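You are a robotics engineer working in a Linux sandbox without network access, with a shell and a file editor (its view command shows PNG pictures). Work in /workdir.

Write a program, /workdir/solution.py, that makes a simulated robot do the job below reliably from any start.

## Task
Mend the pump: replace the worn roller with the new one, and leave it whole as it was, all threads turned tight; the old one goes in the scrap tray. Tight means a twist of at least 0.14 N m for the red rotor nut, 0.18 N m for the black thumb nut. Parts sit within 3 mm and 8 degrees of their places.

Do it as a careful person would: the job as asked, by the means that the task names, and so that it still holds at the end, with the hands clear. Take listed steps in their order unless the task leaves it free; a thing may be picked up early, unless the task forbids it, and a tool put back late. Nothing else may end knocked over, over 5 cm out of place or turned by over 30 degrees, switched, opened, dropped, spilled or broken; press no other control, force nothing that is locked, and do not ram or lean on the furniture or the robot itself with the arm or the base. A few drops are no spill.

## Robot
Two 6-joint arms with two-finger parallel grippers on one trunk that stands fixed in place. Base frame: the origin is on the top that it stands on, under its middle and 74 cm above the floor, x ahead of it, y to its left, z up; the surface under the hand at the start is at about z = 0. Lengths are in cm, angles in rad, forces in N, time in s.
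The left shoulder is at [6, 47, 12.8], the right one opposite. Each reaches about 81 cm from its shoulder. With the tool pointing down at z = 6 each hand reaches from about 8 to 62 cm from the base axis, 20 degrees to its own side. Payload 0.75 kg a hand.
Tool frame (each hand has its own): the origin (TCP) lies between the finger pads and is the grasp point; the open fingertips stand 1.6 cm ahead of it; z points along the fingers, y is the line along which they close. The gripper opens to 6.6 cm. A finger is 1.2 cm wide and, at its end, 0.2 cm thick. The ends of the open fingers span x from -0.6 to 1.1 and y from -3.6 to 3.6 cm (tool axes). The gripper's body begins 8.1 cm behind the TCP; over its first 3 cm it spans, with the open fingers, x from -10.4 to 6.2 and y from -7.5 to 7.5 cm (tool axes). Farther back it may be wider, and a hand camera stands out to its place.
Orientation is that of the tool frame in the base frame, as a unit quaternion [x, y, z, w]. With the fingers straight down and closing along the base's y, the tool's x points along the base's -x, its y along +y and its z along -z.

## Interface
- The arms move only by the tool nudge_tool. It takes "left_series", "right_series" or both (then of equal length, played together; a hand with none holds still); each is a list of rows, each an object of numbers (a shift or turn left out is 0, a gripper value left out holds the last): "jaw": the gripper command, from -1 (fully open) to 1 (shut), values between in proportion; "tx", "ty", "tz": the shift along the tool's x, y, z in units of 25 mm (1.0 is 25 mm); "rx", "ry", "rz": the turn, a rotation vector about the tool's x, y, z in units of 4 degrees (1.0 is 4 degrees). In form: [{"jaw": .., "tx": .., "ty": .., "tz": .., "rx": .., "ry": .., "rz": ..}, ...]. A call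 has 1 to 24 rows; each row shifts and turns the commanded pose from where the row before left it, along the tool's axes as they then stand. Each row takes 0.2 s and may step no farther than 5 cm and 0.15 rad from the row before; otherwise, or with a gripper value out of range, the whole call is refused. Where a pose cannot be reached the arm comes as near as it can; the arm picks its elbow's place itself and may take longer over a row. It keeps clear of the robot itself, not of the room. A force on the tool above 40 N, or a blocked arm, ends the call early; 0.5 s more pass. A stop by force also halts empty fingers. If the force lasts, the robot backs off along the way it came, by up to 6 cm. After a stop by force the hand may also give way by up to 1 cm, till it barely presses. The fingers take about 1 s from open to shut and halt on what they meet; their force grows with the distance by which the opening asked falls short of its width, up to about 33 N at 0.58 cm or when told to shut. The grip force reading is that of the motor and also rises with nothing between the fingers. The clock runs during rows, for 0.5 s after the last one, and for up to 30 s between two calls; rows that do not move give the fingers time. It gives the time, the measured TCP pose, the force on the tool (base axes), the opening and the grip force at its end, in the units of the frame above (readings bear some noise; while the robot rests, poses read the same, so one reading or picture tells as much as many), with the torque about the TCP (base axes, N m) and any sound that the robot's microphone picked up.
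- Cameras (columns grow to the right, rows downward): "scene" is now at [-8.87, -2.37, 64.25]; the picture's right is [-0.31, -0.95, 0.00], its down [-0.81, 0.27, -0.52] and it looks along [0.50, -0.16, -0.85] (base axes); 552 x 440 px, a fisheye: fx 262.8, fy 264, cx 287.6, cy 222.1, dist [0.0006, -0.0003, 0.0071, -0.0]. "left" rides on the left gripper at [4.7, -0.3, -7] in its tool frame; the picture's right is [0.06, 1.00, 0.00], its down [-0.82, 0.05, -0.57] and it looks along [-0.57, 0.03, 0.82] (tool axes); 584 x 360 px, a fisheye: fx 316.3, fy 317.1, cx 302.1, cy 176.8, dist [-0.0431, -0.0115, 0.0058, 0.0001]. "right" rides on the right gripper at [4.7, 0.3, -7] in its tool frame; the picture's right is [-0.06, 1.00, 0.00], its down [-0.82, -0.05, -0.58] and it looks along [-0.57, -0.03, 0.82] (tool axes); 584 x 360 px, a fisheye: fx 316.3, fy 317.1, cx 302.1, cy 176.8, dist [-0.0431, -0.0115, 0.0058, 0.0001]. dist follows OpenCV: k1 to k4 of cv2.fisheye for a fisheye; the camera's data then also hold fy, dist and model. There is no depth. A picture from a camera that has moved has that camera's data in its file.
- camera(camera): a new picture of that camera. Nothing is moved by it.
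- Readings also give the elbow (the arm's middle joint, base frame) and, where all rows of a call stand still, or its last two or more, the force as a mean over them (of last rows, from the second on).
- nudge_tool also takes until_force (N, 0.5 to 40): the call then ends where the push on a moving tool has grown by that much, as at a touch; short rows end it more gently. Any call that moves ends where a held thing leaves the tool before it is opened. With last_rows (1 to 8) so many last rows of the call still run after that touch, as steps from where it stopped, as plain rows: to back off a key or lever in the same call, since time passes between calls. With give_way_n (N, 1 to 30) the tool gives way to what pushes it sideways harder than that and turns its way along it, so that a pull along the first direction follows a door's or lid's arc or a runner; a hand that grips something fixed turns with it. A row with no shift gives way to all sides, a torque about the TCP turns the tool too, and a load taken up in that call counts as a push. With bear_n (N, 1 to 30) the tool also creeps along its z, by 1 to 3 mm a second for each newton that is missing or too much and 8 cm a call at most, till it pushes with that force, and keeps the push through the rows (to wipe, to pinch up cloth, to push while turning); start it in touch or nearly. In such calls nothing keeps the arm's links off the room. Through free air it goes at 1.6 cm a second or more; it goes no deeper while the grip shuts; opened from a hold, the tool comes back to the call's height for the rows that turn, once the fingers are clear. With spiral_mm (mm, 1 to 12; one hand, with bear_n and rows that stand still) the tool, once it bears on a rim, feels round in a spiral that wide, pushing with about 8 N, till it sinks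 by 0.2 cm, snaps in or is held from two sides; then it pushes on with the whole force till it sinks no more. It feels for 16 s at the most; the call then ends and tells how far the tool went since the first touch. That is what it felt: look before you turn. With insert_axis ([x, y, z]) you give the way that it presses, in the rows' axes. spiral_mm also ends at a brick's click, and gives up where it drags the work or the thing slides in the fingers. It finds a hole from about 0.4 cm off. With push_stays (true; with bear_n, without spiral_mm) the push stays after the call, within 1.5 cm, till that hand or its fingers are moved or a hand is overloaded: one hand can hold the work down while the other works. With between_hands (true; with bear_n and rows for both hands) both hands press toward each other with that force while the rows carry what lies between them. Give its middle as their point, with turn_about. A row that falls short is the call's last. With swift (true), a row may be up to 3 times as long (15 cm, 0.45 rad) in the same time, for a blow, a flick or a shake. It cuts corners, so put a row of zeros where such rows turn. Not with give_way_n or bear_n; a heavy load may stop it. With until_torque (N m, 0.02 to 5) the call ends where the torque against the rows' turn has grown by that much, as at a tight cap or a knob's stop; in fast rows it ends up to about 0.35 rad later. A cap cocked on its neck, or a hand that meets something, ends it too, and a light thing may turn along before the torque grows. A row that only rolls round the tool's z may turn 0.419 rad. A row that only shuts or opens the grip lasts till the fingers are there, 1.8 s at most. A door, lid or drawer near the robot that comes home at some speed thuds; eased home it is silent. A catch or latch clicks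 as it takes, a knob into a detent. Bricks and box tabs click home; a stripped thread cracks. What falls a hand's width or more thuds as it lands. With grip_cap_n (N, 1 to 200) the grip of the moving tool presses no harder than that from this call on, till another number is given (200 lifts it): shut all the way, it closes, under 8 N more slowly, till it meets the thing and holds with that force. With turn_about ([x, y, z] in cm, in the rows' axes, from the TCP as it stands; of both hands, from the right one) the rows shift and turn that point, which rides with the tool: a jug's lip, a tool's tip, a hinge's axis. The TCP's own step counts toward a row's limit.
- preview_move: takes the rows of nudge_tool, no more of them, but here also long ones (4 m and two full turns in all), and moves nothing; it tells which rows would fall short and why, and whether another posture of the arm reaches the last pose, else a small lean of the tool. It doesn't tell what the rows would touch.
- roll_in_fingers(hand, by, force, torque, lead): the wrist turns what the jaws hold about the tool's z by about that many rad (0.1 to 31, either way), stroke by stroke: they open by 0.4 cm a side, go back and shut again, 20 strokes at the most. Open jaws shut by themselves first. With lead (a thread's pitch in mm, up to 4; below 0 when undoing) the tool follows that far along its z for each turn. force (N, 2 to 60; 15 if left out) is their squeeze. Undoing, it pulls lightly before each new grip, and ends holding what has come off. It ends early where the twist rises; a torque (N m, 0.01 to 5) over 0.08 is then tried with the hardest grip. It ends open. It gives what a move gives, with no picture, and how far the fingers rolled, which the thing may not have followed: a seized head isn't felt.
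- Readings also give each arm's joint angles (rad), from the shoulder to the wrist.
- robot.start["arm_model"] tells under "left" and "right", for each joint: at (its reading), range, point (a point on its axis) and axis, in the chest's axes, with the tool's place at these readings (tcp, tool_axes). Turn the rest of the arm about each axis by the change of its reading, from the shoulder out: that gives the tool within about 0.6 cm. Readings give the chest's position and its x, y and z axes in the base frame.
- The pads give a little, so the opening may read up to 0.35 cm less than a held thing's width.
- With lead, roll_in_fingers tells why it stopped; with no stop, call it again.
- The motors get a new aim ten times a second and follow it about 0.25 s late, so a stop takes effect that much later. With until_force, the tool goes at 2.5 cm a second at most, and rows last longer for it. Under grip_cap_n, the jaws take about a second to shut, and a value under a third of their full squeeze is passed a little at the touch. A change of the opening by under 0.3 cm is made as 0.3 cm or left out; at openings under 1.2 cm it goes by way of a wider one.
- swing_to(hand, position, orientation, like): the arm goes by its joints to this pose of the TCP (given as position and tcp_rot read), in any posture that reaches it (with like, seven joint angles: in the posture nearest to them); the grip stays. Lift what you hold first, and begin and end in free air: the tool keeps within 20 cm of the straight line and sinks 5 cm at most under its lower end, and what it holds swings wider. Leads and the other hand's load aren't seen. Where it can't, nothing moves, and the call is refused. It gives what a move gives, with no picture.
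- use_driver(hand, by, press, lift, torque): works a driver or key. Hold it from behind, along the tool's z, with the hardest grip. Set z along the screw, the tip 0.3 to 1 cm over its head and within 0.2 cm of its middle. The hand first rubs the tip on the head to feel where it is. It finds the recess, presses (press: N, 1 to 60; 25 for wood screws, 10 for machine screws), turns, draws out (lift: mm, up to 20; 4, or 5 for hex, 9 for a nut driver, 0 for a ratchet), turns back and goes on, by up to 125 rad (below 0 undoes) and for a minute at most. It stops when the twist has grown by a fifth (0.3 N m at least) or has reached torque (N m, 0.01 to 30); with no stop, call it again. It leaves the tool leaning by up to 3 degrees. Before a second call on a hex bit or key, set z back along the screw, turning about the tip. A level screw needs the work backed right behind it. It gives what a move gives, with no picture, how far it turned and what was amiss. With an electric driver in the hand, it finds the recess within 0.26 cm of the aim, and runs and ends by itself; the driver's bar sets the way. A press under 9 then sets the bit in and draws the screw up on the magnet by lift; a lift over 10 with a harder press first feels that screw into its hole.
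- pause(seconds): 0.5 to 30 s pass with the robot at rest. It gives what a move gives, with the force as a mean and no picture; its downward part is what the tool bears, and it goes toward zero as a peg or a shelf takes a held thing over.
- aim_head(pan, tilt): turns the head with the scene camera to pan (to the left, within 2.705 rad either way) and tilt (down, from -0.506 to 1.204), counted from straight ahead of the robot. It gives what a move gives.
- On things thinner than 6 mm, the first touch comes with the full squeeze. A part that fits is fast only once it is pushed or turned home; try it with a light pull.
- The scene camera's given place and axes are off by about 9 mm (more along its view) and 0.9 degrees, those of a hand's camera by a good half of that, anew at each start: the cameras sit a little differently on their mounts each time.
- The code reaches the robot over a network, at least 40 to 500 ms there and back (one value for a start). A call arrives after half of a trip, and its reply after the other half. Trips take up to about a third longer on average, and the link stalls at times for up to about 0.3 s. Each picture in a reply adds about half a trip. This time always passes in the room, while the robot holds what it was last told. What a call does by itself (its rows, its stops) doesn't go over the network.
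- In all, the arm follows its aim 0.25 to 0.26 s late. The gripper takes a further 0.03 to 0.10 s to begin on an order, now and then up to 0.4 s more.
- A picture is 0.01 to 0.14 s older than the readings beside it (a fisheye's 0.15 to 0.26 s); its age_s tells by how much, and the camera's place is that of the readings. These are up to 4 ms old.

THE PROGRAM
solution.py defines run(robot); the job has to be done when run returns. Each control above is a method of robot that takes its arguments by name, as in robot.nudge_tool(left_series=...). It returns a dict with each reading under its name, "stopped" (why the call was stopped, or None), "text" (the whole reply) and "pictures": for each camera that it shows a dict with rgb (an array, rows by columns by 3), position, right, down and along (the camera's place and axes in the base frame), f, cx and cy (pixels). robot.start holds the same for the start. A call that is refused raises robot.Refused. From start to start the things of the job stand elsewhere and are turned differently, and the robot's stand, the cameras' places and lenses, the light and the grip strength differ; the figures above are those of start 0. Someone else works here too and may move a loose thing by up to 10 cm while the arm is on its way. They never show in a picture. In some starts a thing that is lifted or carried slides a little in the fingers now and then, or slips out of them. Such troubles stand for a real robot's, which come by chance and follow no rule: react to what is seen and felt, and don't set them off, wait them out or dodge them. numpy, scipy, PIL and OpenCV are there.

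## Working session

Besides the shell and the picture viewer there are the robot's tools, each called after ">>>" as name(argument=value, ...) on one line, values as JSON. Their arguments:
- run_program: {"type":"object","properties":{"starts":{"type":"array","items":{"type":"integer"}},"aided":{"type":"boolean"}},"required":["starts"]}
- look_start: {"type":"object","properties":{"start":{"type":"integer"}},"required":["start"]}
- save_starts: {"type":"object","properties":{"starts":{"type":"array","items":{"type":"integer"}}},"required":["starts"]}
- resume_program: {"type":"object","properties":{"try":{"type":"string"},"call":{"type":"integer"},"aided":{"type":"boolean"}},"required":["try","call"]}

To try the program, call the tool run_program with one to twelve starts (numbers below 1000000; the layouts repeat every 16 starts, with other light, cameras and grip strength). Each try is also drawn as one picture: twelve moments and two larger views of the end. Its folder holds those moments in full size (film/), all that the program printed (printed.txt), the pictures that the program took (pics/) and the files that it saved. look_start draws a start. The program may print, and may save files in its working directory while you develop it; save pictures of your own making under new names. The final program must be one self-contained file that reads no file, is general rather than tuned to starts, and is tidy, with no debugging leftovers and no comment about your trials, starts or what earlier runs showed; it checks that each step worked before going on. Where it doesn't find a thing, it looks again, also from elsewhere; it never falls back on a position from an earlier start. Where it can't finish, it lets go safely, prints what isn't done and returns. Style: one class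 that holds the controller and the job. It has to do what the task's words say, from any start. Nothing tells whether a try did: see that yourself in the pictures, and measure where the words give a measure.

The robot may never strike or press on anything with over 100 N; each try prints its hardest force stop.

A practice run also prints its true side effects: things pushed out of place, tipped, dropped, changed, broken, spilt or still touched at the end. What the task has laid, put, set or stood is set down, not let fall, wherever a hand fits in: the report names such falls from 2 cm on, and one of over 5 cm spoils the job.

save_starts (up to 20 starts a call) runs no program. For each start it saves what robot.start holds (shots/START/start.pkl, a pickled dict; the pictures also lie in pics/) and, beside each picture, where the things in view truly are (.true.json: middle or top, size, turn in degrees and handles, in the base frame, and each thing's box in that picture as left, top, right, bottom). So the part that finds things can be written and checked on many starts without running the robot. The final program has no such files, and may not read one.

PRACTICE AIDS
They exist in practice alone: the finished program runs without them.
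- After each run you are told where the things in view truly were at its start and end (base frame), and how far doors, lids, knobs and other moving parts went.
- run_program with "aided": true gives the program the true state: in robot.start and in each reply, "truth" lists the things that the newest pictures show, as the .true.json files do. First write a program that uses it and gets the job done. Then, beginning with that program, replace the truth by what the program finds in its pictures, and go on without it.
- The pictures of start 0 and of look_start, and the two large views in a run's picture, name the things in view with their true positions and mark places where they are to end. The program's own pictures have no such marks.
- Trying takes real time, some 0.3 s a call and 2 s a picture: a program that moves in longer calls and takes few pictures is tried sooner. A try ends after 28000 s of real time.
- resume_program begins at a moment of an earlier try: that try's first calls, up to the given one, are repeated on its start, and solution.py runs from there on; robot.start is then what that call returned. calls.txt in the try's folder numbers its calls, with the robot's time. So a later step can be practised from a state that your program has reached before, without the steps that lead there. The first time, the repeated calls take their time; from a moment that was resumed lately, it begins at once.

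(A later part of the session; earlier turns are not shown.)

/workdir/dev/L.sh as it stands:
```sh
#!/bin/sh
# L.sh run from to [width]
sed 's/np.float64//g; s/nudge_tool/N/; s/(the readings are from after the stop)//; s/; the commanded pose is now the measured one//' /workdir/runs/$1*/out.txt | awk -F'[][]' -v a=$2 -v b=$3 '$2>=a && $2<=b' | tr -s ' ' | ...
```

>>> run_program(starts=[0,1,3,4,6,8,9,10], aided=true)

```text
start 0: the program ran to its end; ended at 248 s after 108 calls; force stops 4, the hardest at 56 N; side effects: none; picture: runs/024_start0/film.png
truly, at the start (base frame, cm): steel rotor middle [29.7, 3.0, 7.3], turned -90.0 degrees; roller middle [38.5, -5.6, 1.1], turned 44.0 degrees; blue rotor disc middle [29.7, 3.0, 8.9], turned -90.0 degrees; amber pump guard middle [29.7, 3.0, 11.7], turned -90.0 degrees; black thumb nut middle [29.7, 9.0, 13.0], turned -90.0 degrees; black thumb nut middle [29.7, -3.0, 13.0], turned -90.0 degrees; worn roller middle [27.8, 3.0, 7.3], turned -90.0 degrees; scrap tray top [30.2, -16.6, 0.4], turned -41.0 degrees; scrap tray middle [30.2, -16.6, 1.4], turned -41.0 degrees; leaflet middle [51.5, 9.6, 13.3], turned -90.0 degrees; filling nozzle middle [27.2, 40.2, 3.4], turned 90.0 degrees; green piston middle [32.2, 40.2, 4.0], turned 90.0 degrees; filling nozzle middle [27.2, 45.0, 3.4], turned 90.0 degrees; red piston middle [32.2, 45.0, 4.0], turned 90.0 degrees; grey parts block middle [29.7, 45.0, 1.4], turned -90.0 degrees; purple nozzle cap middle [19.7, 45.0, 0.8], turned 90.0 degrees
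truly, at the end (base frame, cm): steel rotor middle [29.7, 3.0, 7.3], turned -90.0 degrees; roller middle [38.5, -5.6, 1.1], turned 44.0 degrees; roller middle [29.7, 1.1, 7.3], turned -90.0 degrees; roller middle [31.6, 3.0, 7.3], turned -90.0 degrees; roller middle [29.7, 4.9, 7.3], turned -90.0 degrees; blue rotor disc middle [29.7, 3.0, 8.9], turned -90.0 degrees; amber pump guard middle [29.7, 3.0, 11.7], turned -90.0 degrees; red rotor nut middle [29.7, 3.0, 10.2], turned -90.0 degrees; black thumb nut middle [28.8, 32.6, 0.9], turned -120.0 degrees; black thumb nut middle [29.7, -3.0, 13.0], turned -90.0 degrees; worn roller middle [27.8, 3.0, 7.3], turned -90.0 degrees; scrap tray top [30.2, -16.6, 0.4], turned -41.0 degrees; green piston middle [32.0, 40.3, 4.0], turned 100.0 degrees; filling nozzle middle [27.0, 40.3, 3.4], turned 96.0 degrees; red piston middle [32.1, 45.1, 4.0], turned 89.0 degrees; filling nozzle middle [27.1, 45.1, 3.4], turned 87.0 degrees
take off the left thumb nut: the left thumb nut slipped out of the fingers
take off the left thumb nut: the left arm was stopped: stopped in row 2 (left hand): the force on the tool passed its limit at 45 N (the readings are from after the stop); the commanded pose is now the measured one
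take off the left thumb nut: the left arm was stopped: stopped in row 2 (left hand): the force on the tool passed its limit at 56 N (the readings are from after the stop); the commanded pose is now the measured one
take off the left thumb nut: the left arm was stopped: stopped in row 4 (left hand): the force on the tool passed its limit at 50 N (the readings are from after the stop); the commanded pose is now the measured one
take off the left thumb nut: the left arm was stopped: stopped in row 4 (left hand): the force on the tool passed its limit at 48 N (the readings are from after the stop); the commanded pose is now the measured one
Not done: take off the left thumb nut; take off the right thumb nut; take off the guard; take off the rotor nut; take off the disc; find the worn roller; scrap the worn roller; fit the new roller; fit the disc; fit the rotor nut; fit the guard; fit the right thumb nut; fit the left thumb nut; check the scrap tray

start 1: the program ran to its end; ended at 430 s after 151 calls; force stops 0; side effects: pump nut1 on the floor; pump nut0 is still touched; picture: runs/024_start1/film.png
truly, at the start (base frame, cm): steel rotor middle [29.7, -7.0, 7.3], turned -90.0 degrees; roller middle [8.6, -7.2, 1.1], turned -86.0 degrees; blue rotor disc middle [29.7, -7.0, 8.9], turned -90.0 degrees; amber pump guard middle [29.7, -7.0, 11.7], turned -90.0 degrees; black thumb nut middle [29.7, -1.0, 13.0], turned -90.0 degrees; black thumb nut middle [29.7, -13.0, 13.0], turned -90.0 degrees; worn roller middle [27.8, -7.0, 7.3], turned -90.0 degrees; scrap tray top [31.8, -25.9, 0.4], turned -110.0 degrees; yellow piston middle [32.2, 39.8, 4.0], turned 90.0 degrees; filling nozzle middle [27.2, 39.8, 3.4], turned 90.0 degrees; red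 piston middle [32.2, 35.0, 4.0], turned 90.0 degrees; filling nozzle middle [27.2, 35.0, 3.4], turned 90.0 degrees; scrap tray middle [31.8, -25.9, 1.4], turned -110.0 degrees; green piston middle [32.2, 30.2, 4.0], turned 90.0 degrees; filling nozzle middle [27.2, 30.2, 3.4], turned 90.0 degrees; purple nozzle cap middle [19.7, 46.0, 0.8], turned 90.0 degrees
truly, at the end (base frame, cm): steel rotor middle [29.7, -7.0, 7.3], turned -90.0 degrees; roller middle [8.6, -7.2, 1.1], turned -86.0 degrees; roller middle [29.7, -5.1, 7.3], turned -90.0 degrees; blue rotor disc middle [29.7, -7.0, 8.9], turned -90.0 degrees; amber pump guard middle [29.7, -7.0, 11.7], turned -90.0 degrees; red rotor nut middle [29.7, -7.0, 10.2], turned -90.0 degrees; black thumb nut middle [10.0, 9.0, 5.6], turned 76.0 degrees; worn roller middle [27.8, -7.0, 7.3], turned -90.0 degrees; scrap tray top [31.9, -25.9, 0.4], turned -110.0 degrees; green piston middle [32.2, 30.2, 4.0], turned 90.0 degrees; red piston middle [32.2, 35.0, 4.0], turned 90.0 degrees; filling nozzle middle [27.2, 30.2, 3.4], turned 90.0 degrees; filling nozzle middle [27.2, 35.0, 3.4], turned 90.0 degrees; yellow piston middle [32.2, 39.8, 4.0], turned 90.0 degrees; filling nozzle middle [27.2, 39.8, 3.4], turned 90.0 degrees; grey parts block middle [29.7, 35.0, 1.4], turned -90.0 degrees
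take off the left thumb nut: the left thumb nut slipped out of the fingers
take off the right thumb nut: the right thumb nut slipped out of the fingers
take off the right thumb nut: the right thumb nut is no longer where it was
take off the right thumb nut: there is no room for the right thumb nut
take off the right thumb nut: there is no room for the right thumb nut
take off the right thumb nut: there is no room for the right thumb nut
clear the right hand: there is no room for the right thumb nut
clear the right hand: there is no room for the right thumb nut
clear the right hand: there is no room for the right thumb nut
clear the right hand: there is no room for the right thumb nut
clear the right hand: there is no room for the right thumb nut
Not done: take off the right thumb nut; take off the guard; take off the rotor nut; take off the disc; find the worn roller; scrap the worn roller; fit the new roller; fit the disc; fit the rotor nut; fit the guard; fit the right thumb nut; fit the left thumb nut; check the scrap tray

start 3: the program ran to its end; ended at 535 s after 251 calls; force stops 0; side effects: none; picture: runs/024_start3/film.png
truly, at the start (base frame, cm): steel rotor middle [29.7, 3.0, 7.3], turned -90.0 degrees; roller middle [20.8, 6.4, 1.1], turned 77.0 degrees; blue rotor disc middle [29.7, 3.0, 8.9], turned -90.0 degrees; amber pump guard middle [29.7, 3.0, 11.7], turned -90.0 degrees; black thumb nut middle [29.7, 9.0, 13.0], turned -90.0 degrees; black thumb nut middle [29.7, -3.0, 13.0], turned -90.0 degrees; worn roller middle [27.8, 3.0, 7.3], turned -90.0 degrees; scrap tray top [23.4, -15.1, 0.4], turned -126.0 degrees; scrap tray middle [23.4, -15.1, 1.4], turned -126.0 degrees; leaflet middle [53.6, 3.0, 13.3], turned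 -90.0 degrees; green piston middle [32.2, 40.2, 4.0], turned 90.0 degrees; filling nozzle middle [27.2, 40.2, 3.4], turned 90.0 degrees; red piston middle [32.2, 45.0, 4.0], turned 90.0 degrees; filling nozzle middle [27.2, 45.0, 3.4], turned 90.0 degrees; grey parts block middle [29.7, 45.0, 1.4], turned -90.0 degrees; yellow piston middle [32.2, 49.8, 4.0], turned 90.0 degrees
truly, at the end (base frame, cm): steel rotor middle [29.7, 3.0, 7.3], turned -90.0 degrees; roller middle [20.8, 6.4, 1.1], turned 77.0 degrees; roller middle [29.7, 1.1, 7.3], turned -90.0 degrees; roller middle [31.6, 3.0, 7.3], turned -90.0 degrees; roller middle [29.7, 4.9, 7.3], turned -89.0 degrees; blue rotor disc middle [29.7, 3.0, 8.9], turned -90.0 degrees; amber pump guard middle [13.8, 9.8, 0.4], turned -90.0 degrees; red rotor nut middle [30.1, 7.0, 6.4], turned -23.0 degrees; black thumb nut middle [25.7, 18.9, 0.9], turned 87.0 degrees; black thumb nut middle [17.8, -6.0, 0.9], turned 100.0 degrees; worn roller middle [27.8, 3.0, 7.3], turned -90.0 degrees; scrap tray top [23.4, -15.1, 0.4], turned -126.0 degrees; green piston middle [32.2, 40.2, 4.0], turned 90.0 degrees; filling nozzle middle [27.2, 40.2, 3.4], turned 90.0 degrees; red piston middle [32.2, 45.0, 4.0], turned 90.0 degrees; filling nozzle middle [27.2, 45.0, 3.4], turned 90.0 degrees
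take off the rotor nut: the rotor nut slipped out of the fingers
take off the rotor nut: the rotor nut isn't to be found
take off the rotor nut: the rotor nut isn't to be found
take off the rotor nut: the rotor nut isn't to be found
take off the rotor nut: the rotor nut isn't to be found
Not done: take off the rotor nut; take off the disc; find the worn roller; scrap the worn roller; fit the new roller; fit the disc; fit the rotor nut; fit the guard; fit the right thumb nut; fit the left thumb nut; check the scrap tray

start 4: the program ran to its end; ended at 1180 s after 634 calls; force stops 0; side effects: none; picture: runs/024_start4/film.png
truly, at the start (base frame, cm): steel rotor middle [34.7, 3.0, 7.3], turned -90.0 degrees; roller middle [18.2, -1.2, 1.1], turned 141.0 degrees; blue rotor disc middle [34.7, 3.0, 8.9], turned -90.0 degrees; amber pump guard middle [34.7, 3.0, 11.7], turned -90.0 degrees; black thumb nut middle [34.7, 9.0, 13.0], turned -90.0 degrees; black thumb nut middle [34.7, -3.0, 13.0], turned -90.0 degrees; worn roller middle [32.8, 3.0, 7.3], turned -90.0 degrees; scrap tray top [24.2, -13.1, 0.4], turned 73.0 degrees; scrap tray middle [24.2, -13.1, 1.4], turned 73.0 degrees; filling nozzle middle [32.2, 40.2, 3.4], turned 90.0 degrees; leaflet middle [51.9, -2.0, 13.3], turned -86.0 degrees; green piston middle [37.2, 40.2, 4.0], turned 90.0 degrees; filling nozzle middle [32.2, 45.0, 3.4], turned 90.0 degrees; red piston middle [37.2, 45.0, 4.0], turned 90.0 degrees; grey parts block middle [34.7, 45.0, 1.4], turned -90.0 degrees; purple nozzle cap middle [24.7, 45.0, 0.8], turned 90.0 degrees
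truly, at the end (base frame, cm): steel rotor middle [34.7, 3.0, 7.3], turned -91.0 degrees; roller middle [32.8, 3.0, 7.3], turned -145.0 degrees; roller middle [34.7, 1.1, 7.3], turned -91.0 degrees; blue rotor disc middle [34.7, 3.0, 8.9], turned -90.0 degrees; amber pump guard middle [34.7, 3.0, 11.7], turned -90.0 degrees; black thumb nut middle [23.5, 11.0, 1.4], turned 42.0 degrees; black thumb nut middle [34.7, -3.0, 13.0], turned -93.0 degrees; worn roller middle [24.3, -13.0, 1.5], turned -20.0 degrees; scrap tray top [24.2, -13.1, 0.4], turned 73.0 degrees; filling nozzle middle [32.2, 40.2, 3.4], turned 90.0 degrees; green piston middle [37.2, 40.2, 4.0], turned 90.0 degrees; filling nozzle middle [32.2, 45.0, 3.4], turned 90.0 degrees; red piston middle [37.2, 45.0, 4.0], turned 90.0 degrees; grey parts block middle [34.7, 45.0, 1.4], turned -90.0 degrees; filling nozzle middle [32.2, 49.8, 3.4], turned 90.0 degrees; yellow piston middle [37.2, 49.8, 4.0], turned 90.0 degrees
scrap the worn roller: the worn roller slipped out of the fingers
fit the guard: the guard slipped out of the fingers
fit the right thumb nut: the right thumb nut slipped out of the fingers
fit the left thumb nut: the left thumb nut slipped out of the fingers
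fit the left thumb nut: the left thumb nut isn't to be found
fit the left thumb nut: the left thumb nut isn't to be found
fit the left thumb nut: the left thumb nut isn't to be found
fit the left thumb nut: the left thumb nut isn't to be found
Not done: fit the left thumb nut; check the scrap tray

start 6: the program ran to its end; ended at 1199 s after 645 calls; force stops 0; side effects: none; picture: runs/024_start6/film.png
truly, at the start (base frame, cm): steel rotor middle [34.7, -7.0, 7.3], turned -90.0 degrees; roller middle [35.9, -21.9, 1.1], turned -122.0 degrees; blue rotor disc middle [34.7, -7.0, 8.9], turned -90.0 degrees; amber pump guard middle [34.7, -7.0, 11.7], turned -90.0 degrees; black thumb nut middle [34.7, -1.0, 13.0], turned -90.0 degrees; black thumb nut middle [34.7, -13.0, 13.0], turned -90.0 degrees; worn roller middle [32.8, -7.0, 7.3], turned -90.0 degrees; scrap tray top [40.6, -34.6, 0.4], turned -84.0 degrees; leaflet middle [52.5, -4.1, 13.3], turned -86.0 degrees; filling nozzle middle [32.2, 30.2, 3.4], turned 90.0 degrees; green piston middle [37.2, 30.2, 4.0], turned 90.0 degrees; scrap tray middle [40.6, -34.6, 1.4], turned -84.0 degrees; filling nozzle middle [32.2, 35.0, 3.4], turned 90.0 degrees; red piston middle [37.2, 35.0, 4.0], turned 90.0 degrees; grey parts block middle [34.7, 35.0, 1.4], turned -90.0 degrees; purple nozzle cap middle [24.7, 35.0, 0.8], turned 90.0 degrees
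truly, at the end (base frame, cm): steel rotor middle [34.7, -7.0, 7.3], turned -90.0 degrees; roller middle [32.9, -7.0, 7.3], turned -62.0 degrees; blue rotor disc middle [34.7, -7.0, 8.9], turned -90.0 degrees; amber pump guard middle [34.7, -7.0, 11.7], turned -90.0 degrees; black thumb nut middle [7.1, -34.2, 1.4], turned 73.0 degrees; black thumb nut middle [34.7, -13.0, 13.0], turned 74.0 degrees; worn roller middle [40.7, -34.5, 1.5], turned -123.0 degrees; scrap tray top [40.6, -34.6, 0.4], turned -84.0 degrees; green piston middle [37.2, 30.2, 4.0], turned 90.0 degrees; filling nozzle middle [32.2, 30.2, 3.4], turned 90.0 degrees; red piston middle [37.2, 35.0, 4.0], turned 90.0 degrees; filling nozzle middle [32.2, 35.0, 3.4], turned 90.0 degrees; yellow piston middle [37.2, 39.8, 4.0], turned 90.0 degrees; filling nozzle middle [32.2, 39.8, 3.4], turned 90.0 degrees; grey parts block middle [34.7, 35.0, 1.4], turned -90.0 degrees; scrap tray middle [40.6, -34.6, 1.4], turned -84.0 degrees
take off the disc: the disc slipped out of the fingers
scrap the worn roller: the worn roller slipped out of the fingers
fit the guard: the guard is no longer where it was
fit the guard: the guard didn't go on
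fit the left thumb nut: the left thumb nut didn't go on
fit the left thumb nut: the left thumb nut slipped out of the fingers
fit the left thumb nut: the left thumb nut isn't to be found
fit the left thumb nut: the left thumb nut isn't to be found
fit the left thumb nut: the left thumb nut isn't to be found
Not done: fit the left thumb nut; check the scrap tray

start 8: the program ran to its end; ended at 376 s after 159 calls; force stops 0; side effects: none; picture: runs/024_start8/film.png
truly, at the start (base frame, cm): steel rotor middle [29.7, -2.0, 7.3], turned -90.0 degrees; roller middle [20.7, -26.0, 1.1], turned -84.0 degrees; blue rotor disc middle [29.7, -2.0, 8.9], turned -90.0 degrees; amber pump guard middle [29.7, -2.0, 11.7], turned -90.0 degrees; black thumb nut middle [29.7, 4.0, 13.0], turned -90.0 degrees; black thumb nut middle [29.7, -8.0, 13.0], turned -90.0 degrees; scrap tray top [33.6, -24.8, 0.4], turned -93.0 degrees; scrap tray middle [33.6, -24.8, 1.4], turned -93.0 degrees; leaflet middle [53.6, -2.0, 13.3], turned -90.0 degrees; filling nozzle middle [27.2, 35.2, 3.4], turned 90.0 degrees; green piston middle [32.2, 35.2, 4.0], turned 90.0 degrees; filling nozzle middle [27.2, 40.0, 3.4], turned 90.0 degrees; red piston middle [32.2, 40.0, 4.0], turned 90.0 degrees; grey parts block middle [29.7, 40.0, 1.4], turned -90.0 degrees
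truly, at the end (base frame, cm): steel rotor middle [29.7, -2.0, 7.3], turned -90.0 degrees; roller middle [20.7, -26.0, 1.1], turned -84.0 degrees; roller middle [29.7, -3.9, 7.3], turned -90.0 degrees; roller middle [31.6, -2.0, 7.3], turned -90.0 degrees; roller middle [29.7, -0.1, 7.3], turned -90.0 degrees; blue rotor disc middle [33.0, -24.9, 0.8], turned -90.0 degrees; amber pump guard middle [15.8, -1.9, 0.4], turned -90.0 degrees; red rotor nut middle [15.7, -14.8, 0.9], turned 45.0 degrees; black thumb nut middle [22.6, 12.1, 0.9], turned 135.0 degrees; black thumb nut middle [22.7, -15.7, 0.9], turned 106.0 degrees; worn roller middle [27.8, -2.0, 7.3], turned -90.0 degrees; scrap tray top [33.6, -24.8, 0.4], turned -93.0 degrees; green piston middle [32.2, 35.2, 4.0], turned 90.0 degrees; filling nozzle middle [27.2, 35.2, 3.4], turned 90.0 degrees; red piston middle [32.2, 40.0, 4.0], turned 90.0 degrees; filling nozzle middle [27.2, 40.0, 3.4], turned 90.0 degrees
take off the disc: the disc slipped out of the fingers
take off the disc: the fingers can't get at the disc
take off the disc: the fingers can't get at the disc
take off the disc: the fingers can't get at the disc
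take off the disc: the fingers can't get at the disc
Not done: take off the disc; find the worn roller; scrap the worn roller; fit the new roller; fit the disc; fit the rotor nut; fit the guard; fit the right thumb nut; fit the left thumb nut; check the scrap tray

start 9: the program ran to its end; ended at 733 s after 422 calls; force stops 0; side effects: none; picture: runs/024_start9/film.png
truly, at the start (base frame, cm): steel rotor middle [34.7, -2.0, 7.3], turned -90.0 degrees; roller middle [39.6, -13.8, 1.1], turned 142.0 degrees; blue rotor disc middle [34.7, -2.0, 8.9], turned -90.0 degrees; amber pump guard middle [34.7, -2.0, 11.7], turned -90.0 degrees; black thumb nut middle [34.7, 4.0, 13.0], turned -90.0 degrees; black thumb nut middle [34.7, -8.0, 13.0], turned -90.0 degrees; worn roller middle [32.8, -2.0, 7.3], turned -90.0 degrees; scrap tray top [35.0, -26.4, 0.4], turned -133.0 degrees; scrap tray middle [35.0, -26.4, 1.4], turned -133.0 degrees; leaflet middle [54.6, 5.9, 13.3], turned -83.0 degrees; filling nozzle middle [32.2, 35.2, 3.4], turned 90.0 degrees; green piston middle [37.2, 35.2, 4.0], turned 90.0 degrees; filling nozzle middle [32.2, 40.0, 3.4], turned 90.0 degrees; red piston middle [37.2, 40.0, 4.0], turned 90.0 degrees; purple nozzle cap middle [24.7, 40.0, 0.8], turned 90.0 degrees; grey parts block middle [34.7, 40.0, 1.4], turned -90.0 degrees
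truly, at the end (base frame, cm): steel rotor middle [34.7, -2.0, 7.3], turned -91.0 degrees; roller middle [32.8, -1.9, 7.3], turned -160.0 degrees; roller middle [34.7, -3.8, 7.3], turned -91.0 degrees; roller middle [36.6, -2.0, 7.3], turned -91.0 degrees; blue rotor disc middle [34.7, -1.9, 8.9], turned -90.0 degrees; amber pump guard middle [20.7, -2.2, 0.4], turned -90.0 degrees; red rotor nut middle [11.2, -11.6, 1.4], turned 90.0 degrees; black thumb nut middle [27.7, 12.0, 0.9], turned 108.0 degrees; black thumb nut middle [28.8, -17.0, 0.9], turned -5.0 degrees; worn roller middle [35.0, -26.2, 1.5], turned -112.0 degrees; scrap tray top [35.0, -26.4, 0.4], turned -133.0 degrees; filling nozzle middle [32.2, 35.2, 3.4], turned 90.0 degrees; green piston middle [37.2, 35.2, 4.0], turned 90.0 degrees; filling nozzle middle [32.2, 40.0, 3.4], turned 90.0 degrees; red piston middle [37.2, 40.0, 4.0], turned 90.0 degrees; filling nozzle middle [32.2, 44.8, 3.4], turned 90.0 degrees
fit the new roller: the new roller slipped out of the fingers
fit the new roller: the new roller is no longer where it was
fit the disc: the disc slipped out of the fingers
fit the rotor nut: the rotor nut slipped out of the fingers
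fit the rotor nut: the rotor nut doesn't sit in the fingers as it should
fit the rotor nut: the rotor nut isn't to be found
fit the rotor nut: the rotor nut isn't to be found
fit the rotor nut: the rotor nut isn't to be found
Not done: fit the rotor nut; fit the guard; fit the right thumb nut; fit the left thumb nut; check the scrap tray

start 10: the program ran to its end; ended at 880 s after 474 calls; force stops 0; side effects: none; picture: runs/024_start10/film.png
truly, at the start (base frame, cm): steel rotor middle [29.7, -2.0, 7.3], turned -90.0 degrees; roller middle [30.5, 11.6, 1.1], turned -53.0 degrees; blue rotor disc middle [29.7, -2.0, 8.9], turned -90.0 degrees; amber pump guard middle [29.7, -2.0, 11.7], turned -90.0 degrees; black thumb nut middle [29.7, 4.0, 13.0], turned -90.0 degrees; black thumb nut middle [29.7, -8.0, 13.0], turned -90.0 degrees; scrap tray top [25.6, -30.6, 0.4], turned 177.0 degrees; leaflet middle [50.5, -4.4, 13.3], turned -90.0 degrees; scrap tray middle [25.6, -30.6, 1.4], turned 177.0 degrees; filling nozzle middle [27.2, 35.2, 3.4], turned 90.0 degrees; green piston middle [32.2, 35.2, 4.0], turned 90.0 degrees; filling nozzle middle [27.2, 40.0, 3.4], turned 90.0 degrees; red piston middle [32.2, 40.0, 4.0], turned 90.0 degrees; grey parts block middle [29.7, 40.0, 1.4], turned -90.0 degrees
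truly, at the end (base frame, cm): steel rotor middle [29.7, -2.0, 7.3], turned -91.0 degrees; roller middle [27.9, -1.9, 7.3], turned -160.0 degrees; blue rotor disc middle [29.7, -2.0, 8.9], turned 0.0 degrees; amber pump guard middle [29.7, -2.0, 11.7], turned -90.0 degrees; black thumb nut middle [29.7, 4.0, 13.0], turned 63.0 degrees; black thumb nut middle [29.7, -8.0, 13.0], turned 50.0 degrees; worn roller middle [25.6, -30.5, 1.5], turned -21.0 degrees; scrap tray top [25.6, -30.6, 0.4], turned 177.0 degrees; green piston middle [32.2, 35.2, 4.0], turned 90.0 degrees; filling nozzle middle [27.2, 35.2, 3.4], turned 90.0 degrees; red piston middle [32.2, 40.0, 4.0], turned 90.0 degrees; filling nozzle middle [27.2, 40.0, 3.4], turned 90.0 degrees; yellow piston middle [32.2, 44.8, 4.0], turned 90.0 degrees; filling nozzle middle [27.2, 44.8, 3.4], turned 90.0 degrees; grey parts block middle [29.7, 40.0, 1.4], turned -90.0 degrees; scrap tray middle [25.6, -30.6, 1.4], turned 177.0 degrees
take off the rotor nut: the fingers slipped off the rotor nut
fit the new roller: the new roller slipped out of the fingers
fit the disc: the disc slipped out of the fingers
fit the disc: the disc is no longer where it was
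The pump is mended.
```

```bash
cd /workdir; for s in 0 1 3; do echo "--- $s"; awk '/DROP/{p=1} p' runs/024_start$s/out.txt | grep -v -E 'trim|local|learn|stroke|> nudge.*grip_cap_n.: 24|TRUE' | tr -s ' ' | cut -c1-150 | head -70; done
```

```text
--- 0
[52] !! DROP left thumb nut [-5.6 11.8 16.4]
[53] > pause right {'seconds': 2} t 127.5 at [ 2.58 -35.63 25.26] F [-0.2, -0.1, 0.7] Tz 0.0 w 6.6 0.1 roll 0.497 lead [ -3 -12 -4 5 -2 -3] 
[53] CHECKPOINT drop1 after call 53
[54] !! the left thumb nut slipped out of the fingers 
[54] == take off the left thumb nut 1 t 127.5
[58] guess left thumb nut [-1.22 29.36 0. ] left
[60] fallen [0.63 0.9 0.9 ] upright [0.72 0.72 0.25 0. ]
[60] part left thumb nut [-0.86 29.62 1.72] tilt 180.0 94 0.9 [0.72 0.9 0.9 ] #15
[63] part left thumb nut [-1.2 29.97 1.85] tilt 179.9 54 0.95 #16
[65] part left thumb nut [-1.05 29.71 1.68] tilt 179.9 74 0.8 #17
[67] part left thumb nut [-0.97 29.64 1.42] tilt 179.9 61 0.66 #18
[70] > nudge_tool left {} t 159.3 at [-1.11 29.71 2.03] F [0.3, -1.6, 2.4] Tz 0.02 w 3.99 0.0 roll -2.831 lead None stopped in row 2 (left hand): the 
[70] !! the left arm was stopped: stopped in row 2 (left hand): the force on the tool passed its limit at 45 N (the readings are from after the stop);
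[70] == take off the left thumb nut 2 t 159.3
[70] guess left thumb nut [-0.97 29.64 -0.38] left
[74] fallen [0.66 0.89 0.9 ] upright [0.69 0.68 0.2 ]
[74] part left thumb nut [-0.82 29.59 1.57] tilt 180.0 94 0.9 [0.69 0.9 0.89] #19
[77] part left thumb nut [-1.12 29.89 1.79] tilt 179.9 64 0.93 #20
[79] part left thumb nut [-0.9 29.65 1.59] tilt 179.9 71 0.78 #21
[81] part left thumb nut [-0.95 29.65 1.45] tilt 180.0 56 0.61 #22
[85] > nudge_tool left {} t 192.2 at [-1.44 29.87 1.81] F [2.2, -2.6, 2.1] Tz -0.13 w 3.99 0.1 roll -2.8 lead None stopped in row 2 (left hand): the f
[85] !! the left arm was stopped: stopped in row 2 (left hand): the force on the tool passed its limit at 56 N (the readings are from after the stop);
[85] == take off the left thumb nut 3 t 192.2
[85] guess left thumb nut [-0.9 29.65 -0.21] left
[89] fallen [0.62 0.94 0.94] upright [0.63 0.62]
[89] part left thumb nut [-0.89 29.65 1.78] tilt 179.9 98 0.94 [0.63 0.94 0.94] #23
[92] part left thumb nut [-1. 29.88 1.78] tilt 179.9 62 0.9 #24
[94] part left thumb nut [-1.02 29.9 1.74] tilt 179.8 63 0.88 #25
[95] > nudge_tool left {} t 215.8 at [-0.1 30.09 4.96] F [0.7, 0.5, -1.7] Tz 0.04 w 3.99 0.1 roll -2.499 lead None stopped in row 4 (left hand): the f
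[95] !! the left arm was stopped: stopped in row 4 (left hand): the force on the tool passed its limit at 50 N (the readings are from after the stop);
[95] == take off the left thumb nut 4 t 215.8
[95] guess left thumb nut [-1.02 29.89 -0.07] left
[99] fallen [0.59 0.93 0.94] upright [0.74 0.72]
[99] part left thumb nut [-0.87 29.67 1.74] tilt 180.0 98 0.94 [0.74 0.94 0.93] #26
[102] part left thumb nut [-1.06 30.01 1.85] tilt 179.9 66 0.93 #27
[104] part left thumb nut [-1.02 29.97 1.79] tilt 179.8 62 0.82 #28
[105] > nudge_tool left {} t 237.4 at [-0.35 30.3 5.23] F [-5.0, 1.4, 4.8] Tz 0.46 w 3.93 0.1 roll -2.468 lead None stopped in row 4 (left hand): the 
[105] !! the left arm was stopped: stopped in row 4 (left hand): the force on the tool passed its limit at 48 N (the readings are from after the stop)
[105] == clear the left hand 0 t 237.4
[108] == clear the right hand 0 t 247.5
[108] CHECKPOINT end after call 108
[108] errors [29.82 2.97 0. ] [-0.92 -0.48 0.69 2.18 -0.71 1.23 0.02 0.01] [-0.21 -0.04 0.3 ] [-0.71 -0.47 0.58 1.33 -0.09 -0.14 0.06 -0.01] [-0.08 -0
--- 1
[53] !! DROP left thumb nut [-6.5 7.8 17.8]
[54] > pause right {'seconds': 2} t 129.3 at [-9.68 9.28 17.73] F [1.5, 5.6, 0.8] Tz 0.03 w 0.0 25.6 roll -1.997 lead None 
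[54] CHECKPOINT drop1 after call 54
[55] !! the left thumb nut slipped out of the fingers 
[55] == take off the left thumb nut 1 t 129.3
[60] guess left thumb nut [-8.98 18.07 0. ] left
[62] fallen [0.65 0.92 0.92] upright [0.67 0.66]
[62] part left thumb nut [-8.84 18.1 1.78] tilt 180.0 96 0.92 [0.67 0.92 0.92] #15
[65] part left thumb nut [-8.93 18.14 2. ] tilt 179.9 63 0.89 #16
[67] part left thumb nut [-8.74 18.45 1.82] tilt 180.0 70 0.77 #17
[69] part left thumb nut [-8.81 18.38 1.64] tilt 180.0 56 0.62 #18
[71] > nudge_tool right {'grip_cap_n': 200} t 159.2 at [-8.91 17.9 1.86] F [-0.6, -6.7, 2.7] Tz -0.09 w 2.62 32.8 roll 1.309 lead [ 3 -4 -11 -9 -3 12]
[73] part left thumb nut [-8.66 18.62 5.23] tilt 179.4 44 0.59 [0.59 0.61] #19
[73] part left thumb nut [-8.13 19.37 4.78] tilt 175.6 57 0.75 #19
[73] grasp [-6.8 0.8 13.8] [37.3 -2.7]
[77] part left thumb nut [-12. 10.64 5.45] tilt 99.6 49 0.64 [0.64 0.63] #21
[77] part left thumb nut [-12.07 10.52 5.82] tilt 108.0 55 0.74 #21
[77] grasp [-5.6 0.5 10.1] [30.6 -2.5]
[80] lowered [ 0.2 -0.1 -1.6] [0.1, -0.1, 3.3]
[83] CHECKPOINT 13 after call 83
[83] == take off the right thumb nut 0 t 188.6
[86] part right thumb nut [-0. -6. 12.09] tilt 0.0 104 1.0 #22
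[103] > nudge_tool right {'grip_cap_n': 200} t 267.2 at [-0.04 -5.98 15.04] F [-0.4, -0.1, 1.2] Tz -0.04 w 2.67 32.2 roll -2.948 lead [ 1 -14 -10 -2 1
[105] part right thumb nut [ 0.1 -5.93 14.1 ] tilt 0.9 79 0.96 [0.96 0.99] #23
[105] grasp [-0. 0.1 23.5] [-0.4 -0.4]
[108] > nudge_tool right {} t 273.8 at [ -4.71 -10.99 17.5 ] F [5.3, 8.4, 1.8] Tz 0.02 w 3.15 0.1 roll -1.953 lead [ -26 186 -319 5 82 -992] heard: th
[109] !! DROP right thumb nut [-2.8 -9.3 16.3]
[110] > pause right {'seconds': 2} t 277.9 at [ -4.81 -11.04 17.5 ] F [4.1, 7.3, 1.3] Tz -0.01 w 0.0 25.6 roll -1.951 lead None heard: thud, thud
[110] CHECKPOINT drop2 after call 110
[111] !! the right thumb nut slipped out of the fingers 
[111] == take off the right thumb nut 1 t 277.9
[115] guess right thumb nut [-11.09 13.34 0. ] right
[118] fallen [0.63 0.84 0.85] upright [0.76 0.74]
[118] part right thumb nut [-10.82 13.63 1.83] tilt 180.0 88 0.85 [0.76 0.85 0.84] #26
[121] part right thumb nut [-10.82 13.63 1.83] tilt 180.0 0 0.0 #27
[121] !! the right thumb nut is no longer where it was 
[121] == take off the right thumb nut 2 t 306.8
[121] guess right thumb nut [-10.82 13.63 0.03] left
[124] fallen [0. 0. 0.] upright [0.]
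[124] part right thumb nut [-10.82 13.63 0.03] tilt 0.0 0 0.0 #28
[126] guess right thumb nut [-19.98 15.54 0. ] left
[128] fallen [0.64 0.96 0.97] upright [0.66 0.66]
[128] part right thumb nut [-20.03 15.42 1.8 ] tilt 180.0 101 0.97 [0.66 0.97 0.96] #30
[132] part right thumb nut [-19.73 15.6 2.06] tilt 179.9 61 0.82 #31
[134] part right thumb nut [-19.65 15.43 2.06] tilt 179.8 76 0.84 #32
[136] part right thumb nut [-19.91 15.82 1.73] tilt 180.0 70 0.77 #33
[141] > nudge_tool right {'grip_cap_n': 200} t 350.6 at [-19.79 15.46 1.89] F [-0.9, -2.7, 9.5] Tz 0.22 w 2.65 33.2 roll -1.651 lead [ -6 0 -3 -12 -13
[143] part right thumb nut [-19.95 15.8 4.77] tilt 177.8 38 0.53 [0.44 0.53] #34
[143] part right thumb nut [-20.53 16.64 4.53] tilt 176.6 56 0.74 #34
[143] grasp [-7.3 -0.4 13.2] [38.5 -1.6]
[144] !! there is no room for the right thumb nut 
[144] == take off the right thumb nut 3 t 352.2
[145] !! there is no room for the right thumb nut 
[145] == take off the right thumb nut 4 t 352.2
[146] !! there is no room for the right thumb nut 
[146] == clear the left hand 0 t 352.2
[146] == clear the right hand 0 t 352.2
[147] !! there is no room for the right thumb nut 
[147] == clear the right hand 1 t 352.2
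[148] !! there is no room for the right thumb nut 
[148] == clear the right hand 2 t 352.2
[149] !! there is no room for the right thumb nut 
[149] == clear the right hand 3 t 352.2
[150] !! there is no room for the right thumb nut 
[150] == clear the right hand 4 t 352.2
[151] !! there is no room for the right thumb nut 
[151] CHECKPOINT end after call 151
[151] errors [30.21 -6.42 0.01] [-0.35 0.69 -0.38 -3.35 2.12 0.94 -0.09 -0.13] [-0.32 0.15 0.29] [-0.94 -0.03 0.11 4.3 -1.9 -2.14 0.06 -0.04] [ 0.12 0
--- 3
[130] !! DROP rotor nut [ 0.6 3.9 17.1]
[131] > pause right {'seconds': 2} t 310.3 at [ 2.84 -34.96 25.95] F [0.5, 0.1, -0.2] Tz 0.0 w 3.67 0.0 roll 0.56 lead [ 0 -15 -1 5 -2 5] 
[131] CHECKPOINT drop1 after call 131
[132] !! the rotor nut slipped out of the fingers 
[132] == take off the rotor nut 1 t 310.3
[136] guess rotor nut [0.55 4.31 5. ] left
[138] fallen [0.57 0.59 0.59] upright [0.25 0. ]
[138] part rotor nut [0.81 4.34 4.91] tilt 3.5 26 0.25 #27
[158] guess rotor nut [0.91 3.85 5. ] left
[160] fallen [0.49 0.58 0.58] upright [0.27 0.25]
[160] part rotor nut [0.62 4.31 5.01] tilt 1.9 28 0.27 #35
[163] !! the rotor nut isn't to be found 
[163] == take off the rotor nut 2 t 369.0
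[165] guess rotor nut [0.55 4.31 5. ] left
[167] fallen [0.57 0.57 0.58] upright [0.26 0. ]
[167] part rotor nut [0.67 4.24 4.99] tilt 1.6 27 0.26 #38
[187] guess rotor nut [0.96 3.86 5. ] left
[189] fallen [0.58 0.61 0.61] upright [0.29 0.29]
[189] part rotor nut [0.6 2.78 5.02] tilt 1.7 30 0.29 #46
[192] !! the rotor nut isn't to be found 
[192] == take off the rotor nut 3 t 423.8
[194] guess rotor nut [0.55 4.31 5. ] left
[196] fallen [0.55 0.55 0.55] upright [0.23 0. ]
[196] part rotor nut [0.71 4.2 5.03] tilt 1.8 24 0.23 #49
[216] guess rotor nut [0.94 3.86 5. ] left
[218] fallen [0.54 0.62 0.62] upright [0.3 0.26]
[218] part rotor nut [0.57 4.26 5.07] tilt 3.0 31 0.3 #57
[221] !! the rotor nut isn't to be found 
[221] == take off the rotor nut 4 t 478.7
[223] guess rotor nut [0.52 4.26 5. ] left
[225] fallen [0.57 0.57 0.58] upright [0.23 0. ]
[225] part rotor nut [0.59 4.28 4.96] tilt 1.5 24 0.23 #60
[245] guess rotor nut [1.02 3.84 5. ] left
[247] fallen [0.53 0.59 0.61] upright [0.28 0.27]
[247] part rotor nut [0.52 2.98 5.01] tilt 1.7 29 0.28 #68
[250] !! the rotor nut isn't to be found 
[250] == clear the left hand 0 t 533.4
[250] == clear the right hand 0 t 533.4
[251] CHECKPOINT end after call 251
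[251] errors [30.04 2.96 0. ] [ 0.55 -0.03 0.22 -1.19 -1.68 1.18 0.01 -0.02] [ 0.54 -0.19 0.23] [ 0.53 0.43 -0.77 -2.28 -0.16 -3.21 0.01 0. ] [-0.07 0
```

```bash
cd /workdir; for s in 4 6 8 9 10; do echo "--- $s"; grep -E 'DROP|!!|guess|fallen|TRUE' runs/024_start$s/out.txt | awk '/DROP/{p=1} p' | tr -s ' ' | sed 's/; roller [^;]*//g; s/TRUE after roller [^;]*;/TRUE/' | awk '!/guess|fallen/{k=0} /guess|fallen/{k++} k<5' | cut -c1-260; done
```

```text
--- 4
[174] !! DROP worn roller [-9.6 -1.7 17.7]
[176] TRUE rotor disc [-5.7, 22.9, 0.4] y-91 t0; pump guard [-15.9, 9.0, 0.4] y-90 t0; rotor nut [0.1, 16.9, 0.9] y53 t0; thumb nut [-6.9, 14.1, 0.9] y86 t0; thumb nut [2.1, -17.0, 0.9] y44 t0; orn roller [-15.2, -6.9, 1.1] y70 t180
[176] !! the worn roller slipped out of the fingers 
[198] guess worn roller [-14.89 2.79 0. ] right
[200] fallen [] upright [0.97 0.36]
[200] guess worn roller [-15.04 -6.69 -0.03] right
[202] fallen [] upright [1. 1. 0.58]
[342] !! the guard slipped out of the fingers 
[346] guess guard [-15.64 8.19 0. ] left
[348] fallen [] upright [1. 1.]
[367] guess right thumb nut [ 2.05 -17.05 0. ] right
[370] fallen [] upright [1. 1.]
[390] !! DROP right thumb nut [ 0.3 -6.2 15.6]
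[392] TRUE rotor disc [0.0, 0.0, 8.9] y-90 t0; pump guard [0.0, 0.0, 11.7] y-90 t0; thumb nut [-6.9, 14.1, 0.9] y86 t0; thumb nut [0.0, -6.0, 13.9] y-50 t0; orn roller [-10.4, -16.0, 1.5] y-20 t180
[392] !! the right thumb nut slipped out of the fingers 
[427] guess left thumb nut [-7.09 14.11 0. ] left
[430] fallen [] upright [0.9 0.9]
[439] !! DROP left thumb nut [-2.4 10.3 16.1]
[441] TRUE after rotor disc [0.0, 0.0, 8.9] y-90 t0; pump guard [0.0, 0.0, 11.7] y-90 t0; thumb nut [-11.2, 8.0, 1.4] y42 t90; thumb nut [0.0, -6.0, 13.0] y-93 t0; orn roller [-10.4, -16.0, 1.5] y-20 t180
[441] !! the left thumb nut slipped out of the fingers 
[447] guess left thumb nut [ 5.09 -6.36 5. ] left
[449] fallen [0. 0. 0.] upright [0.]
[449] guess left thumb nut [-19.65 39.7 0. ] left
[453] fallen [0.35 0.35 0.41] upright [0.]
[493] !! the left thumb nut isn't to be found 
[498] guess left thumb nut [-19.64 39.7 0. ] left
[502] fallen [0.32 0.37 0.43] upright [0.]
[505] guess left thumb nut [ -2.53 -28.11 0. ] right
[508] fallen [0. 0. 0.] upright [0.]
[539] !! the left thumb nut isn't to be found 
[544] guess left thumb nut [ 5.15 -6.38 5. ] left
[546] fallen [0. 0. 0.] upright [0.]
[546] guess left thumb nut [-19.64 39.7 0. ] left
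[550] fallen [0.34 0.38 0.43] upright [0.]
[587] !! the left thumb nut isn't to be found 
[592] guess left thumb nut [-19.65 39.7 0. ] left
[596] fallen [0.39 0.39 0.43] upright [0.]
[599] guess left thumb nut [ -2.39 -27.56 0. ] right
[602] fallen [0. 0. 0.] upright [0.]
[633] !! the left thumb nut isn't to be found 
--- 6
[155] !! DROP disc [-24.3 -5.3 10.4]
[157] TRUE rotor disc [-24.3, -4.2, 0.4] y-91 t0; pump guard [-14.0, -3.1, 0.4] y-90 t0; rotor nut [-19.1, 10.0, 0.9] y-31 t0; thumb nut [-12.0, 10.1, 0.9] y58 t0; thumb nut [-6.0, -15.1, 0.9] y-3 t0; orn roller [-1.9, 0.0, 7.3] y-90 t0
[157] !! the disc slipped out of the fingers 
[161] guess disc [-24.47 -4.46 0. ] right
[163] fallen [] upright [0.96 0.96]
[193] !! DROP worn roller [ 2.5 -12.5 17. ]
[195] TRUE rotor disc [-24.0, -4.0, 0.4] y-90 t0; pump guard [-14.0, -3.1, 0.4] y-90 t0; rotor nut [-19.1, 10.0, 0.9] y-31 t0; thumb nut [-12.0, 10.1, 0.9] y58 t0; thumb nut [-6.0, -15.1, 0.9] y-3 t0; orn roller [-1.0, -11.4, 1.1] y-16 t0
[195] !! the worn roller slipped out of the fingers 
[202] guess worn roller [ 8.85 -22.4 0. ] right
[205] fallen [0.62 0.62 0.72] upright [0.65 0.38]
[205] guess worn roller [13.91 17.37 0. ] None
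[214] guess worn roller [ -0.88 -11.35 0. ] right
[345] !! the guard is no longer where it was 
[345] guess guard [-13.98 -3.15 0.03] right
[347] fallen [] upright [0.7 0. ]
[367] !! the guard didn't go on 
[375] guess guard [-14.03 -2.91 0. ] right
[377] fallen [] upright [0.97 0.97]
[398] guess right thumb nut [ -6. -15.11 0. ] right
[400] fallen [] upright [0.89 0.89]
[486] !! the left thumb nut didn't go on 
[493] !! DROP left thumb nut [ 0.2 5.8 15.9]
[495] TRUE rotor disc [0.0, 0.0, 8.9] y-90 t0; pump guard [0.0, 0.0, 11.7] y-90 t0; thumb nut [-27.6, -27.2, 1.4] y73 t90; thumb nut [0.0, -6.0, 13.0] y74 t0; orn roller [6.0, -27.5, 1.5] y-123 t0
[495] !! the left thumb nut slipped out of the fingers 
[502] guess left thumb nut [ 3.88 36.75 0. ] left
[504] fallen [0.34 0.35 0.45] upright [0.24 0.21]
[504] guess left thumb nut [ 3.67 41.13 0. ] left
[506] fallen [0.24 0.28 0.29] upright [0.]
[548] !! the left thumb nut isn't to be found 
[552] guess left thumb nut [ 3.88 36.73 0. ] left
[554] fallen [0.4 0.43 0.47] upright [0.25 0.2 ]
[554] guess left thumb nut [ 3.72 41.08 0. ] left
[556] fallen [0.26 0.28 0.32] upright [0.]
[598] !! the left thumb nut isn't to be found 
[602] guess left thumb nut [ 3.75 36.6 0. ] left
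[604] fallen [0.33 0.34 0.46] upright [0. 0.]
[604] guess left thumb nut [ 3.7 41.06 0. ] left
[606] fallen [0.33 0.34 0.41] upright [0. 0.]
[644] !! the left thumb nut isn't to be found 
--- 8
[144] !! DROP disc [ 3. -26.3 18.2]
[146] TRUE rotor disc [3.3, -22.9, 0.8] y-90 t0; pump guard [-13.9, 0.1, 0.4] y-90 t0; rotor nut [-14.0, -12.8, 0.9] y45 t0; thumb nut [-7.1, 14.1, 0.9] y135 t0; thumb nut [-7.0, -13.7, 0.9] y106 t0; orn roller [-1.9, 0.0, 7.3] y-90 t0
[146] !! the disc slipped out of the fingers 
[150] guess disc [ 3.65 -23.37 0. ] right
[152] fallen [] upright [1. 1.]
[152] !! the fingers can't get at the disc 
[152] guess disc [ 3.29 -23.01 0.56] right
[154] fallen [] upright [1. 0.98]
[154] !! the fingers can't get at the disc 
[154] guess disc [ 3.3 -23.01 0.61] right
[156] fallen [] upright [1. 1.]
[156] !! the fingers can't get at the disc 
[156] guess disc [ 3.31 -22.98 0.63] right
[158] fallen [] upright [1. 1.]
[158] !! the fingers can't get at the disc 
--- 9
[188] !! DROP new roller [ 5.6 -11.9 14.7]
[190] TRUE rotor disc [-21.9, -12.0, 0.4] y-90 t0; pump guard [-14.0, -0.2, 0.4] y-90 t0; rotor nut [-13.0, -14.1, 0.9] y55 t0; thumb nut [-7.0, 14.0, 0.9] y108 t0; thumb nut [-5.9, -15.0, 0.9] y-5 t0
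[190] !! the new roller slipped out of the fingers 
[196] guess new roller [ 8.58 -7.13 0. ] right
[199] fallen [] upright [0.89 0.9 ]
[201] !! the new roller is no longer where it was 
[201] guess new roller [ 8.61 -7.28 0.01] right
[203] fallen [0. 0.31 0.33] upright [0.]
[206] guess new roller [ 2.7 -13.2 0. ] right
[208] fallen [] upright [0.96 0.96]
[243] !! DROP disc [-21.7 -11.4 7.7]
[245] TRUE rotor disc [-21.8, -12.0, 0.4] y-90 t0; pump guard [-14.0, -0.2, 0.4] y-90 t0; rotor nut [-13.0, -14.1, 0.9] y55 t0; thumb nut [-7.0, 14.0, 0.9] y108 t0; thumb nut [-5.9, -15.0, 0.9] y-5 t0
[245] !! the disc slipped out of the fingers 
[249] guess disc [-21.9 -12.08 0. ] right
[251] fallen [] upright [0.96 0.96]
[275] guess rotor nut [-13.01 -14.1 0. ] right
[277] fallen [] upright [0.96 0.97]
[286] !! DROP rotor nut [-11.4 -13.5 15.6]
[288] TRUE rotor disc [0.0, 0.1, 8.9] y-90 t0; pump guard [-14.0, -0.2, 0.4] y-90 t0; rotor nut [-23.8, -9.4, 0.9] y91 t180; thumb nut [-7.0, 14.0, 0.9] y108 t0; thumb nut [-5.9, -15.0, 0.9] y-5 t0; orn roller [0.3, -24.2, 1.5] y-112 t0
[288] !! the rotor nut slipped out of the fingers 
[292] guess rotor nut [-24.06 -9.44 0. ] right
[294] fallen [0.59 0.75 0.76] upright [0.57 0.56]
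[313] guess rotor nut [-23.91 -8.71 0. ] right
[316] fallen [0.6 0.88 0.88] upright [0.68 0.67]
[327] !! the rotor nut doesn't sit in the fingers as it should 
[335] guess rotor nut [-23.93 -8.88 0. ] right
[337] fallen [0.62 0.69 0.69] upright [0.35 0.34]
[339] guess rotor nut [-23.46 -9.76 0. ] right
[341] fallen [0.61 0.76 0.76] upright [0.33 0.3 ]
[365] !! the rotor nut isn't to be found 
[367] guess rotor nut [-23.46 -9.76 0. ] right
[369] fallen [0.57 0.61 0.62] upright [0.35 0.34]
[388] guess rotor nut [-23.56 -9.61 0. ] right
[391] fallen [0.6 0.62 0.62] upright [0.37 0.37]
[393] !! the rotor nut isn't to be found 
[395] guess rotor nut [-23.46 -9.76 0. ] right
[397] fallen [0.58 0.65 0.66] upright [0.38 0.36]
[416] guess rotor nut [-23.66 -9.84 0. ] right
[419] fallen [0.58 0.62 0.62] upright [0.36 0.35]
[421] !! the rotor nut isn't to be found 
--- 10
[220] !! DROP new roller [-19.7 8.3 9.7]
[222] TRUE rotor disc [-15.7, -14.5, 0.4] y-90 t0; pump guard [-13.9, 0.2, 0.4] y-90 t0; rotor nut [0.2, -16.9, 0.9] y-25 t0; thumb nut [-6.8, 13.8, 0.9] y100 t0; thumb nut [-6.8, -14.0, 0.9] y93 t0
[222] !! the new roller slipped out of the fingers 
[226] guess new roller [-20.11 7.66 0. ] right
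[228] fallen [] upright [0.92 0.92 0. ]
[250] guess disc [-15.84 -14.73 0. ] right
[252] fallen [] upright [0.88 0.88]
[263] !! DROP disc [ 3.2 -0.1 16.2]
[265] TRUE rotor disc [8.3, -1.6, 0.4] y-53 t180; pump guard [-13.9, 0.2, 0.4] y-90 t0; rotor nut [0.2, -16.9, 0.9] y-25 t0; thumb nut [-6.8, 13.8, 0.9] y100 t0; thumb nut [-6.8, -14.0, 0.9] y93 t0; orn roller [-4.1, -28.5, 1.5] y-21 t0
[265] !! the disc slipped out of the fingers 
[275] guess disc [ 9. -1.75 0. ] right
[278] fallen [] upright [0.9 0.9]
[280] !! the disc is no longer where it was 
[280] guess disc [ 8.44 -1.62 0.5 ] right
[282] fallen [] upright [0.94 0.96]
[309] guess rotor nut [ 0.03 -16.94 0. ] right
[311] fallen [] upright [0.97]
```

```bash
cd /workdir; sh dev/L.sh 024_start4 334 346 220 | grep -v -E 'trim|local|learn'; echo; grep -n -B8 -A3 'slipped out' runs/021_start32/out.txt | tr -s ' ' | cut -c1-220;  grep -l 'slipped out' runs/0{1,2}*/out.txt; grep -h -E "^(33[89]|34[0-3])" runs/024_start4/calls.txt | cut -c1-300
```

```text
[334] fallen [] upright [1. 1.]
[334] part guard [-15.98 8.96 0.03] tilt 0.2 63 1.0 #85
[336] part guard [-15.99 8.98 -0. ] tilt 0.4 63 1.0 #86
[338] part guard [-15.96 9.03 0.04] tilt 0.5 65 1.0 #87
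[339] > N left {'grip_cap_n': 200} t 615.8 at [-16.24 8.73 1.59] F [-1.1, -2.9, 14.1] Tz -0.06 w 5.3 33.0 roll -0.333 lead [ -5 2 4 -7 -11 6] 
[341] part guard [-16.09 8.89 2.93] tilt 0.3 54 1.0 [0.85 1. ] #88
[341] grasp [ 3.2 0. 15.9] [ 0.5 -0.5]
[342] > N left {} t 619.9 at [-11.48 5.71 17.62] F [-0.3, 1.2, 0.3] Tz 0.0 w 0.0 24.0 roll -0.414 lead None stopped in row 6 (left hand): the held thing left the tool
[342] !! the guard slipped out of the fingers 
[342] == fit the guard 1 t 619.9
[346] guess guard [-15.64 8.19 0. ] left

91-[94] local [ 0.3 -0.2 -0.5] [0. 0.1 0.1] [-0.03 0. -0. ]
92-[94] part guard [-0. -0. 11.34] tilt 0.2 50 0.79 #19
93-[94] trim left [ 0.6 -0.1 0. ] [ 0.3 -0.1 0.1] [ 3. -5.1 -1.7 0.3 -2.3 -2.6]
94-[95] trim left [0.1 0.3 2. ] [-0.1 0.2 -0.2] [ 1. -4.4 -2. 0.7 -0.8 -0.6]
95-[96] > nudge_tool left {'grip_cap_n': 200} t 218.0 at [-0.03 -0.21 12.68] F [-0.5, 1.7, 4.6] Tz -0.03 w 5.3 32.4 roll -0.508 lead [ 1 -6 -4 1 1 -1] 
96-[98] part guard [-0.09 0.03 12.82] tilt 0.8 46 0.87 #20
97-[98] grasp [ 1.9 0.1 13.1] [-0.3 -0. ]
98-[99] > nudge_tool left {} t 221.5 at [-0.04 -0.28 17.23] F [3.2, -7.4, 3.4] Tz 0.01 w 0.0 23.4 roll -0.51 lead [ -3 -33 -23 1 12 -3] stopped in row 4 (left hand): the held thing left the tool; the commanded pose is no
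99:[99] !! the guard slipped out of the fingers
100-[99] == take off the guard 1 t 221.5
101-[102] learn left 74 0.25 maha 1.3 #21
102-[102] part guard [ 0.05 -0.01 11.32] tilt 0.1 50 0.79 #21
runs/019_start0/out.txt
runs/020_start17/out.txt
runs/020_start25/out.txt
runs/021_start32/out.txt
runs/022_start0/out.txt
runs/022_start1/out.txt
runs/022_start10/out.txt
runs/022_start3/out.txt
runs/022_start4/out.txt
runs/022_start6/out.txt
runs/022_start8/out.txt
runs/022_start9/out.txt
runs/024_start0/out.txt
runs/024_start1/out.txt
runs/024_start10/out.txt
runs/024_start3/out.txt
runs/024_start4/out.txt
runs/024_start6/out.txt
runs/024_start8/out.txt
runs/024_start9/out.txt
338 614.1 s camera
339 615.8 s nudge_tool
340 617.3 s nudge_tool
341 617.4 s camera
342 619.9 s nudge_tool
343 620.9 s nudge_tool
```

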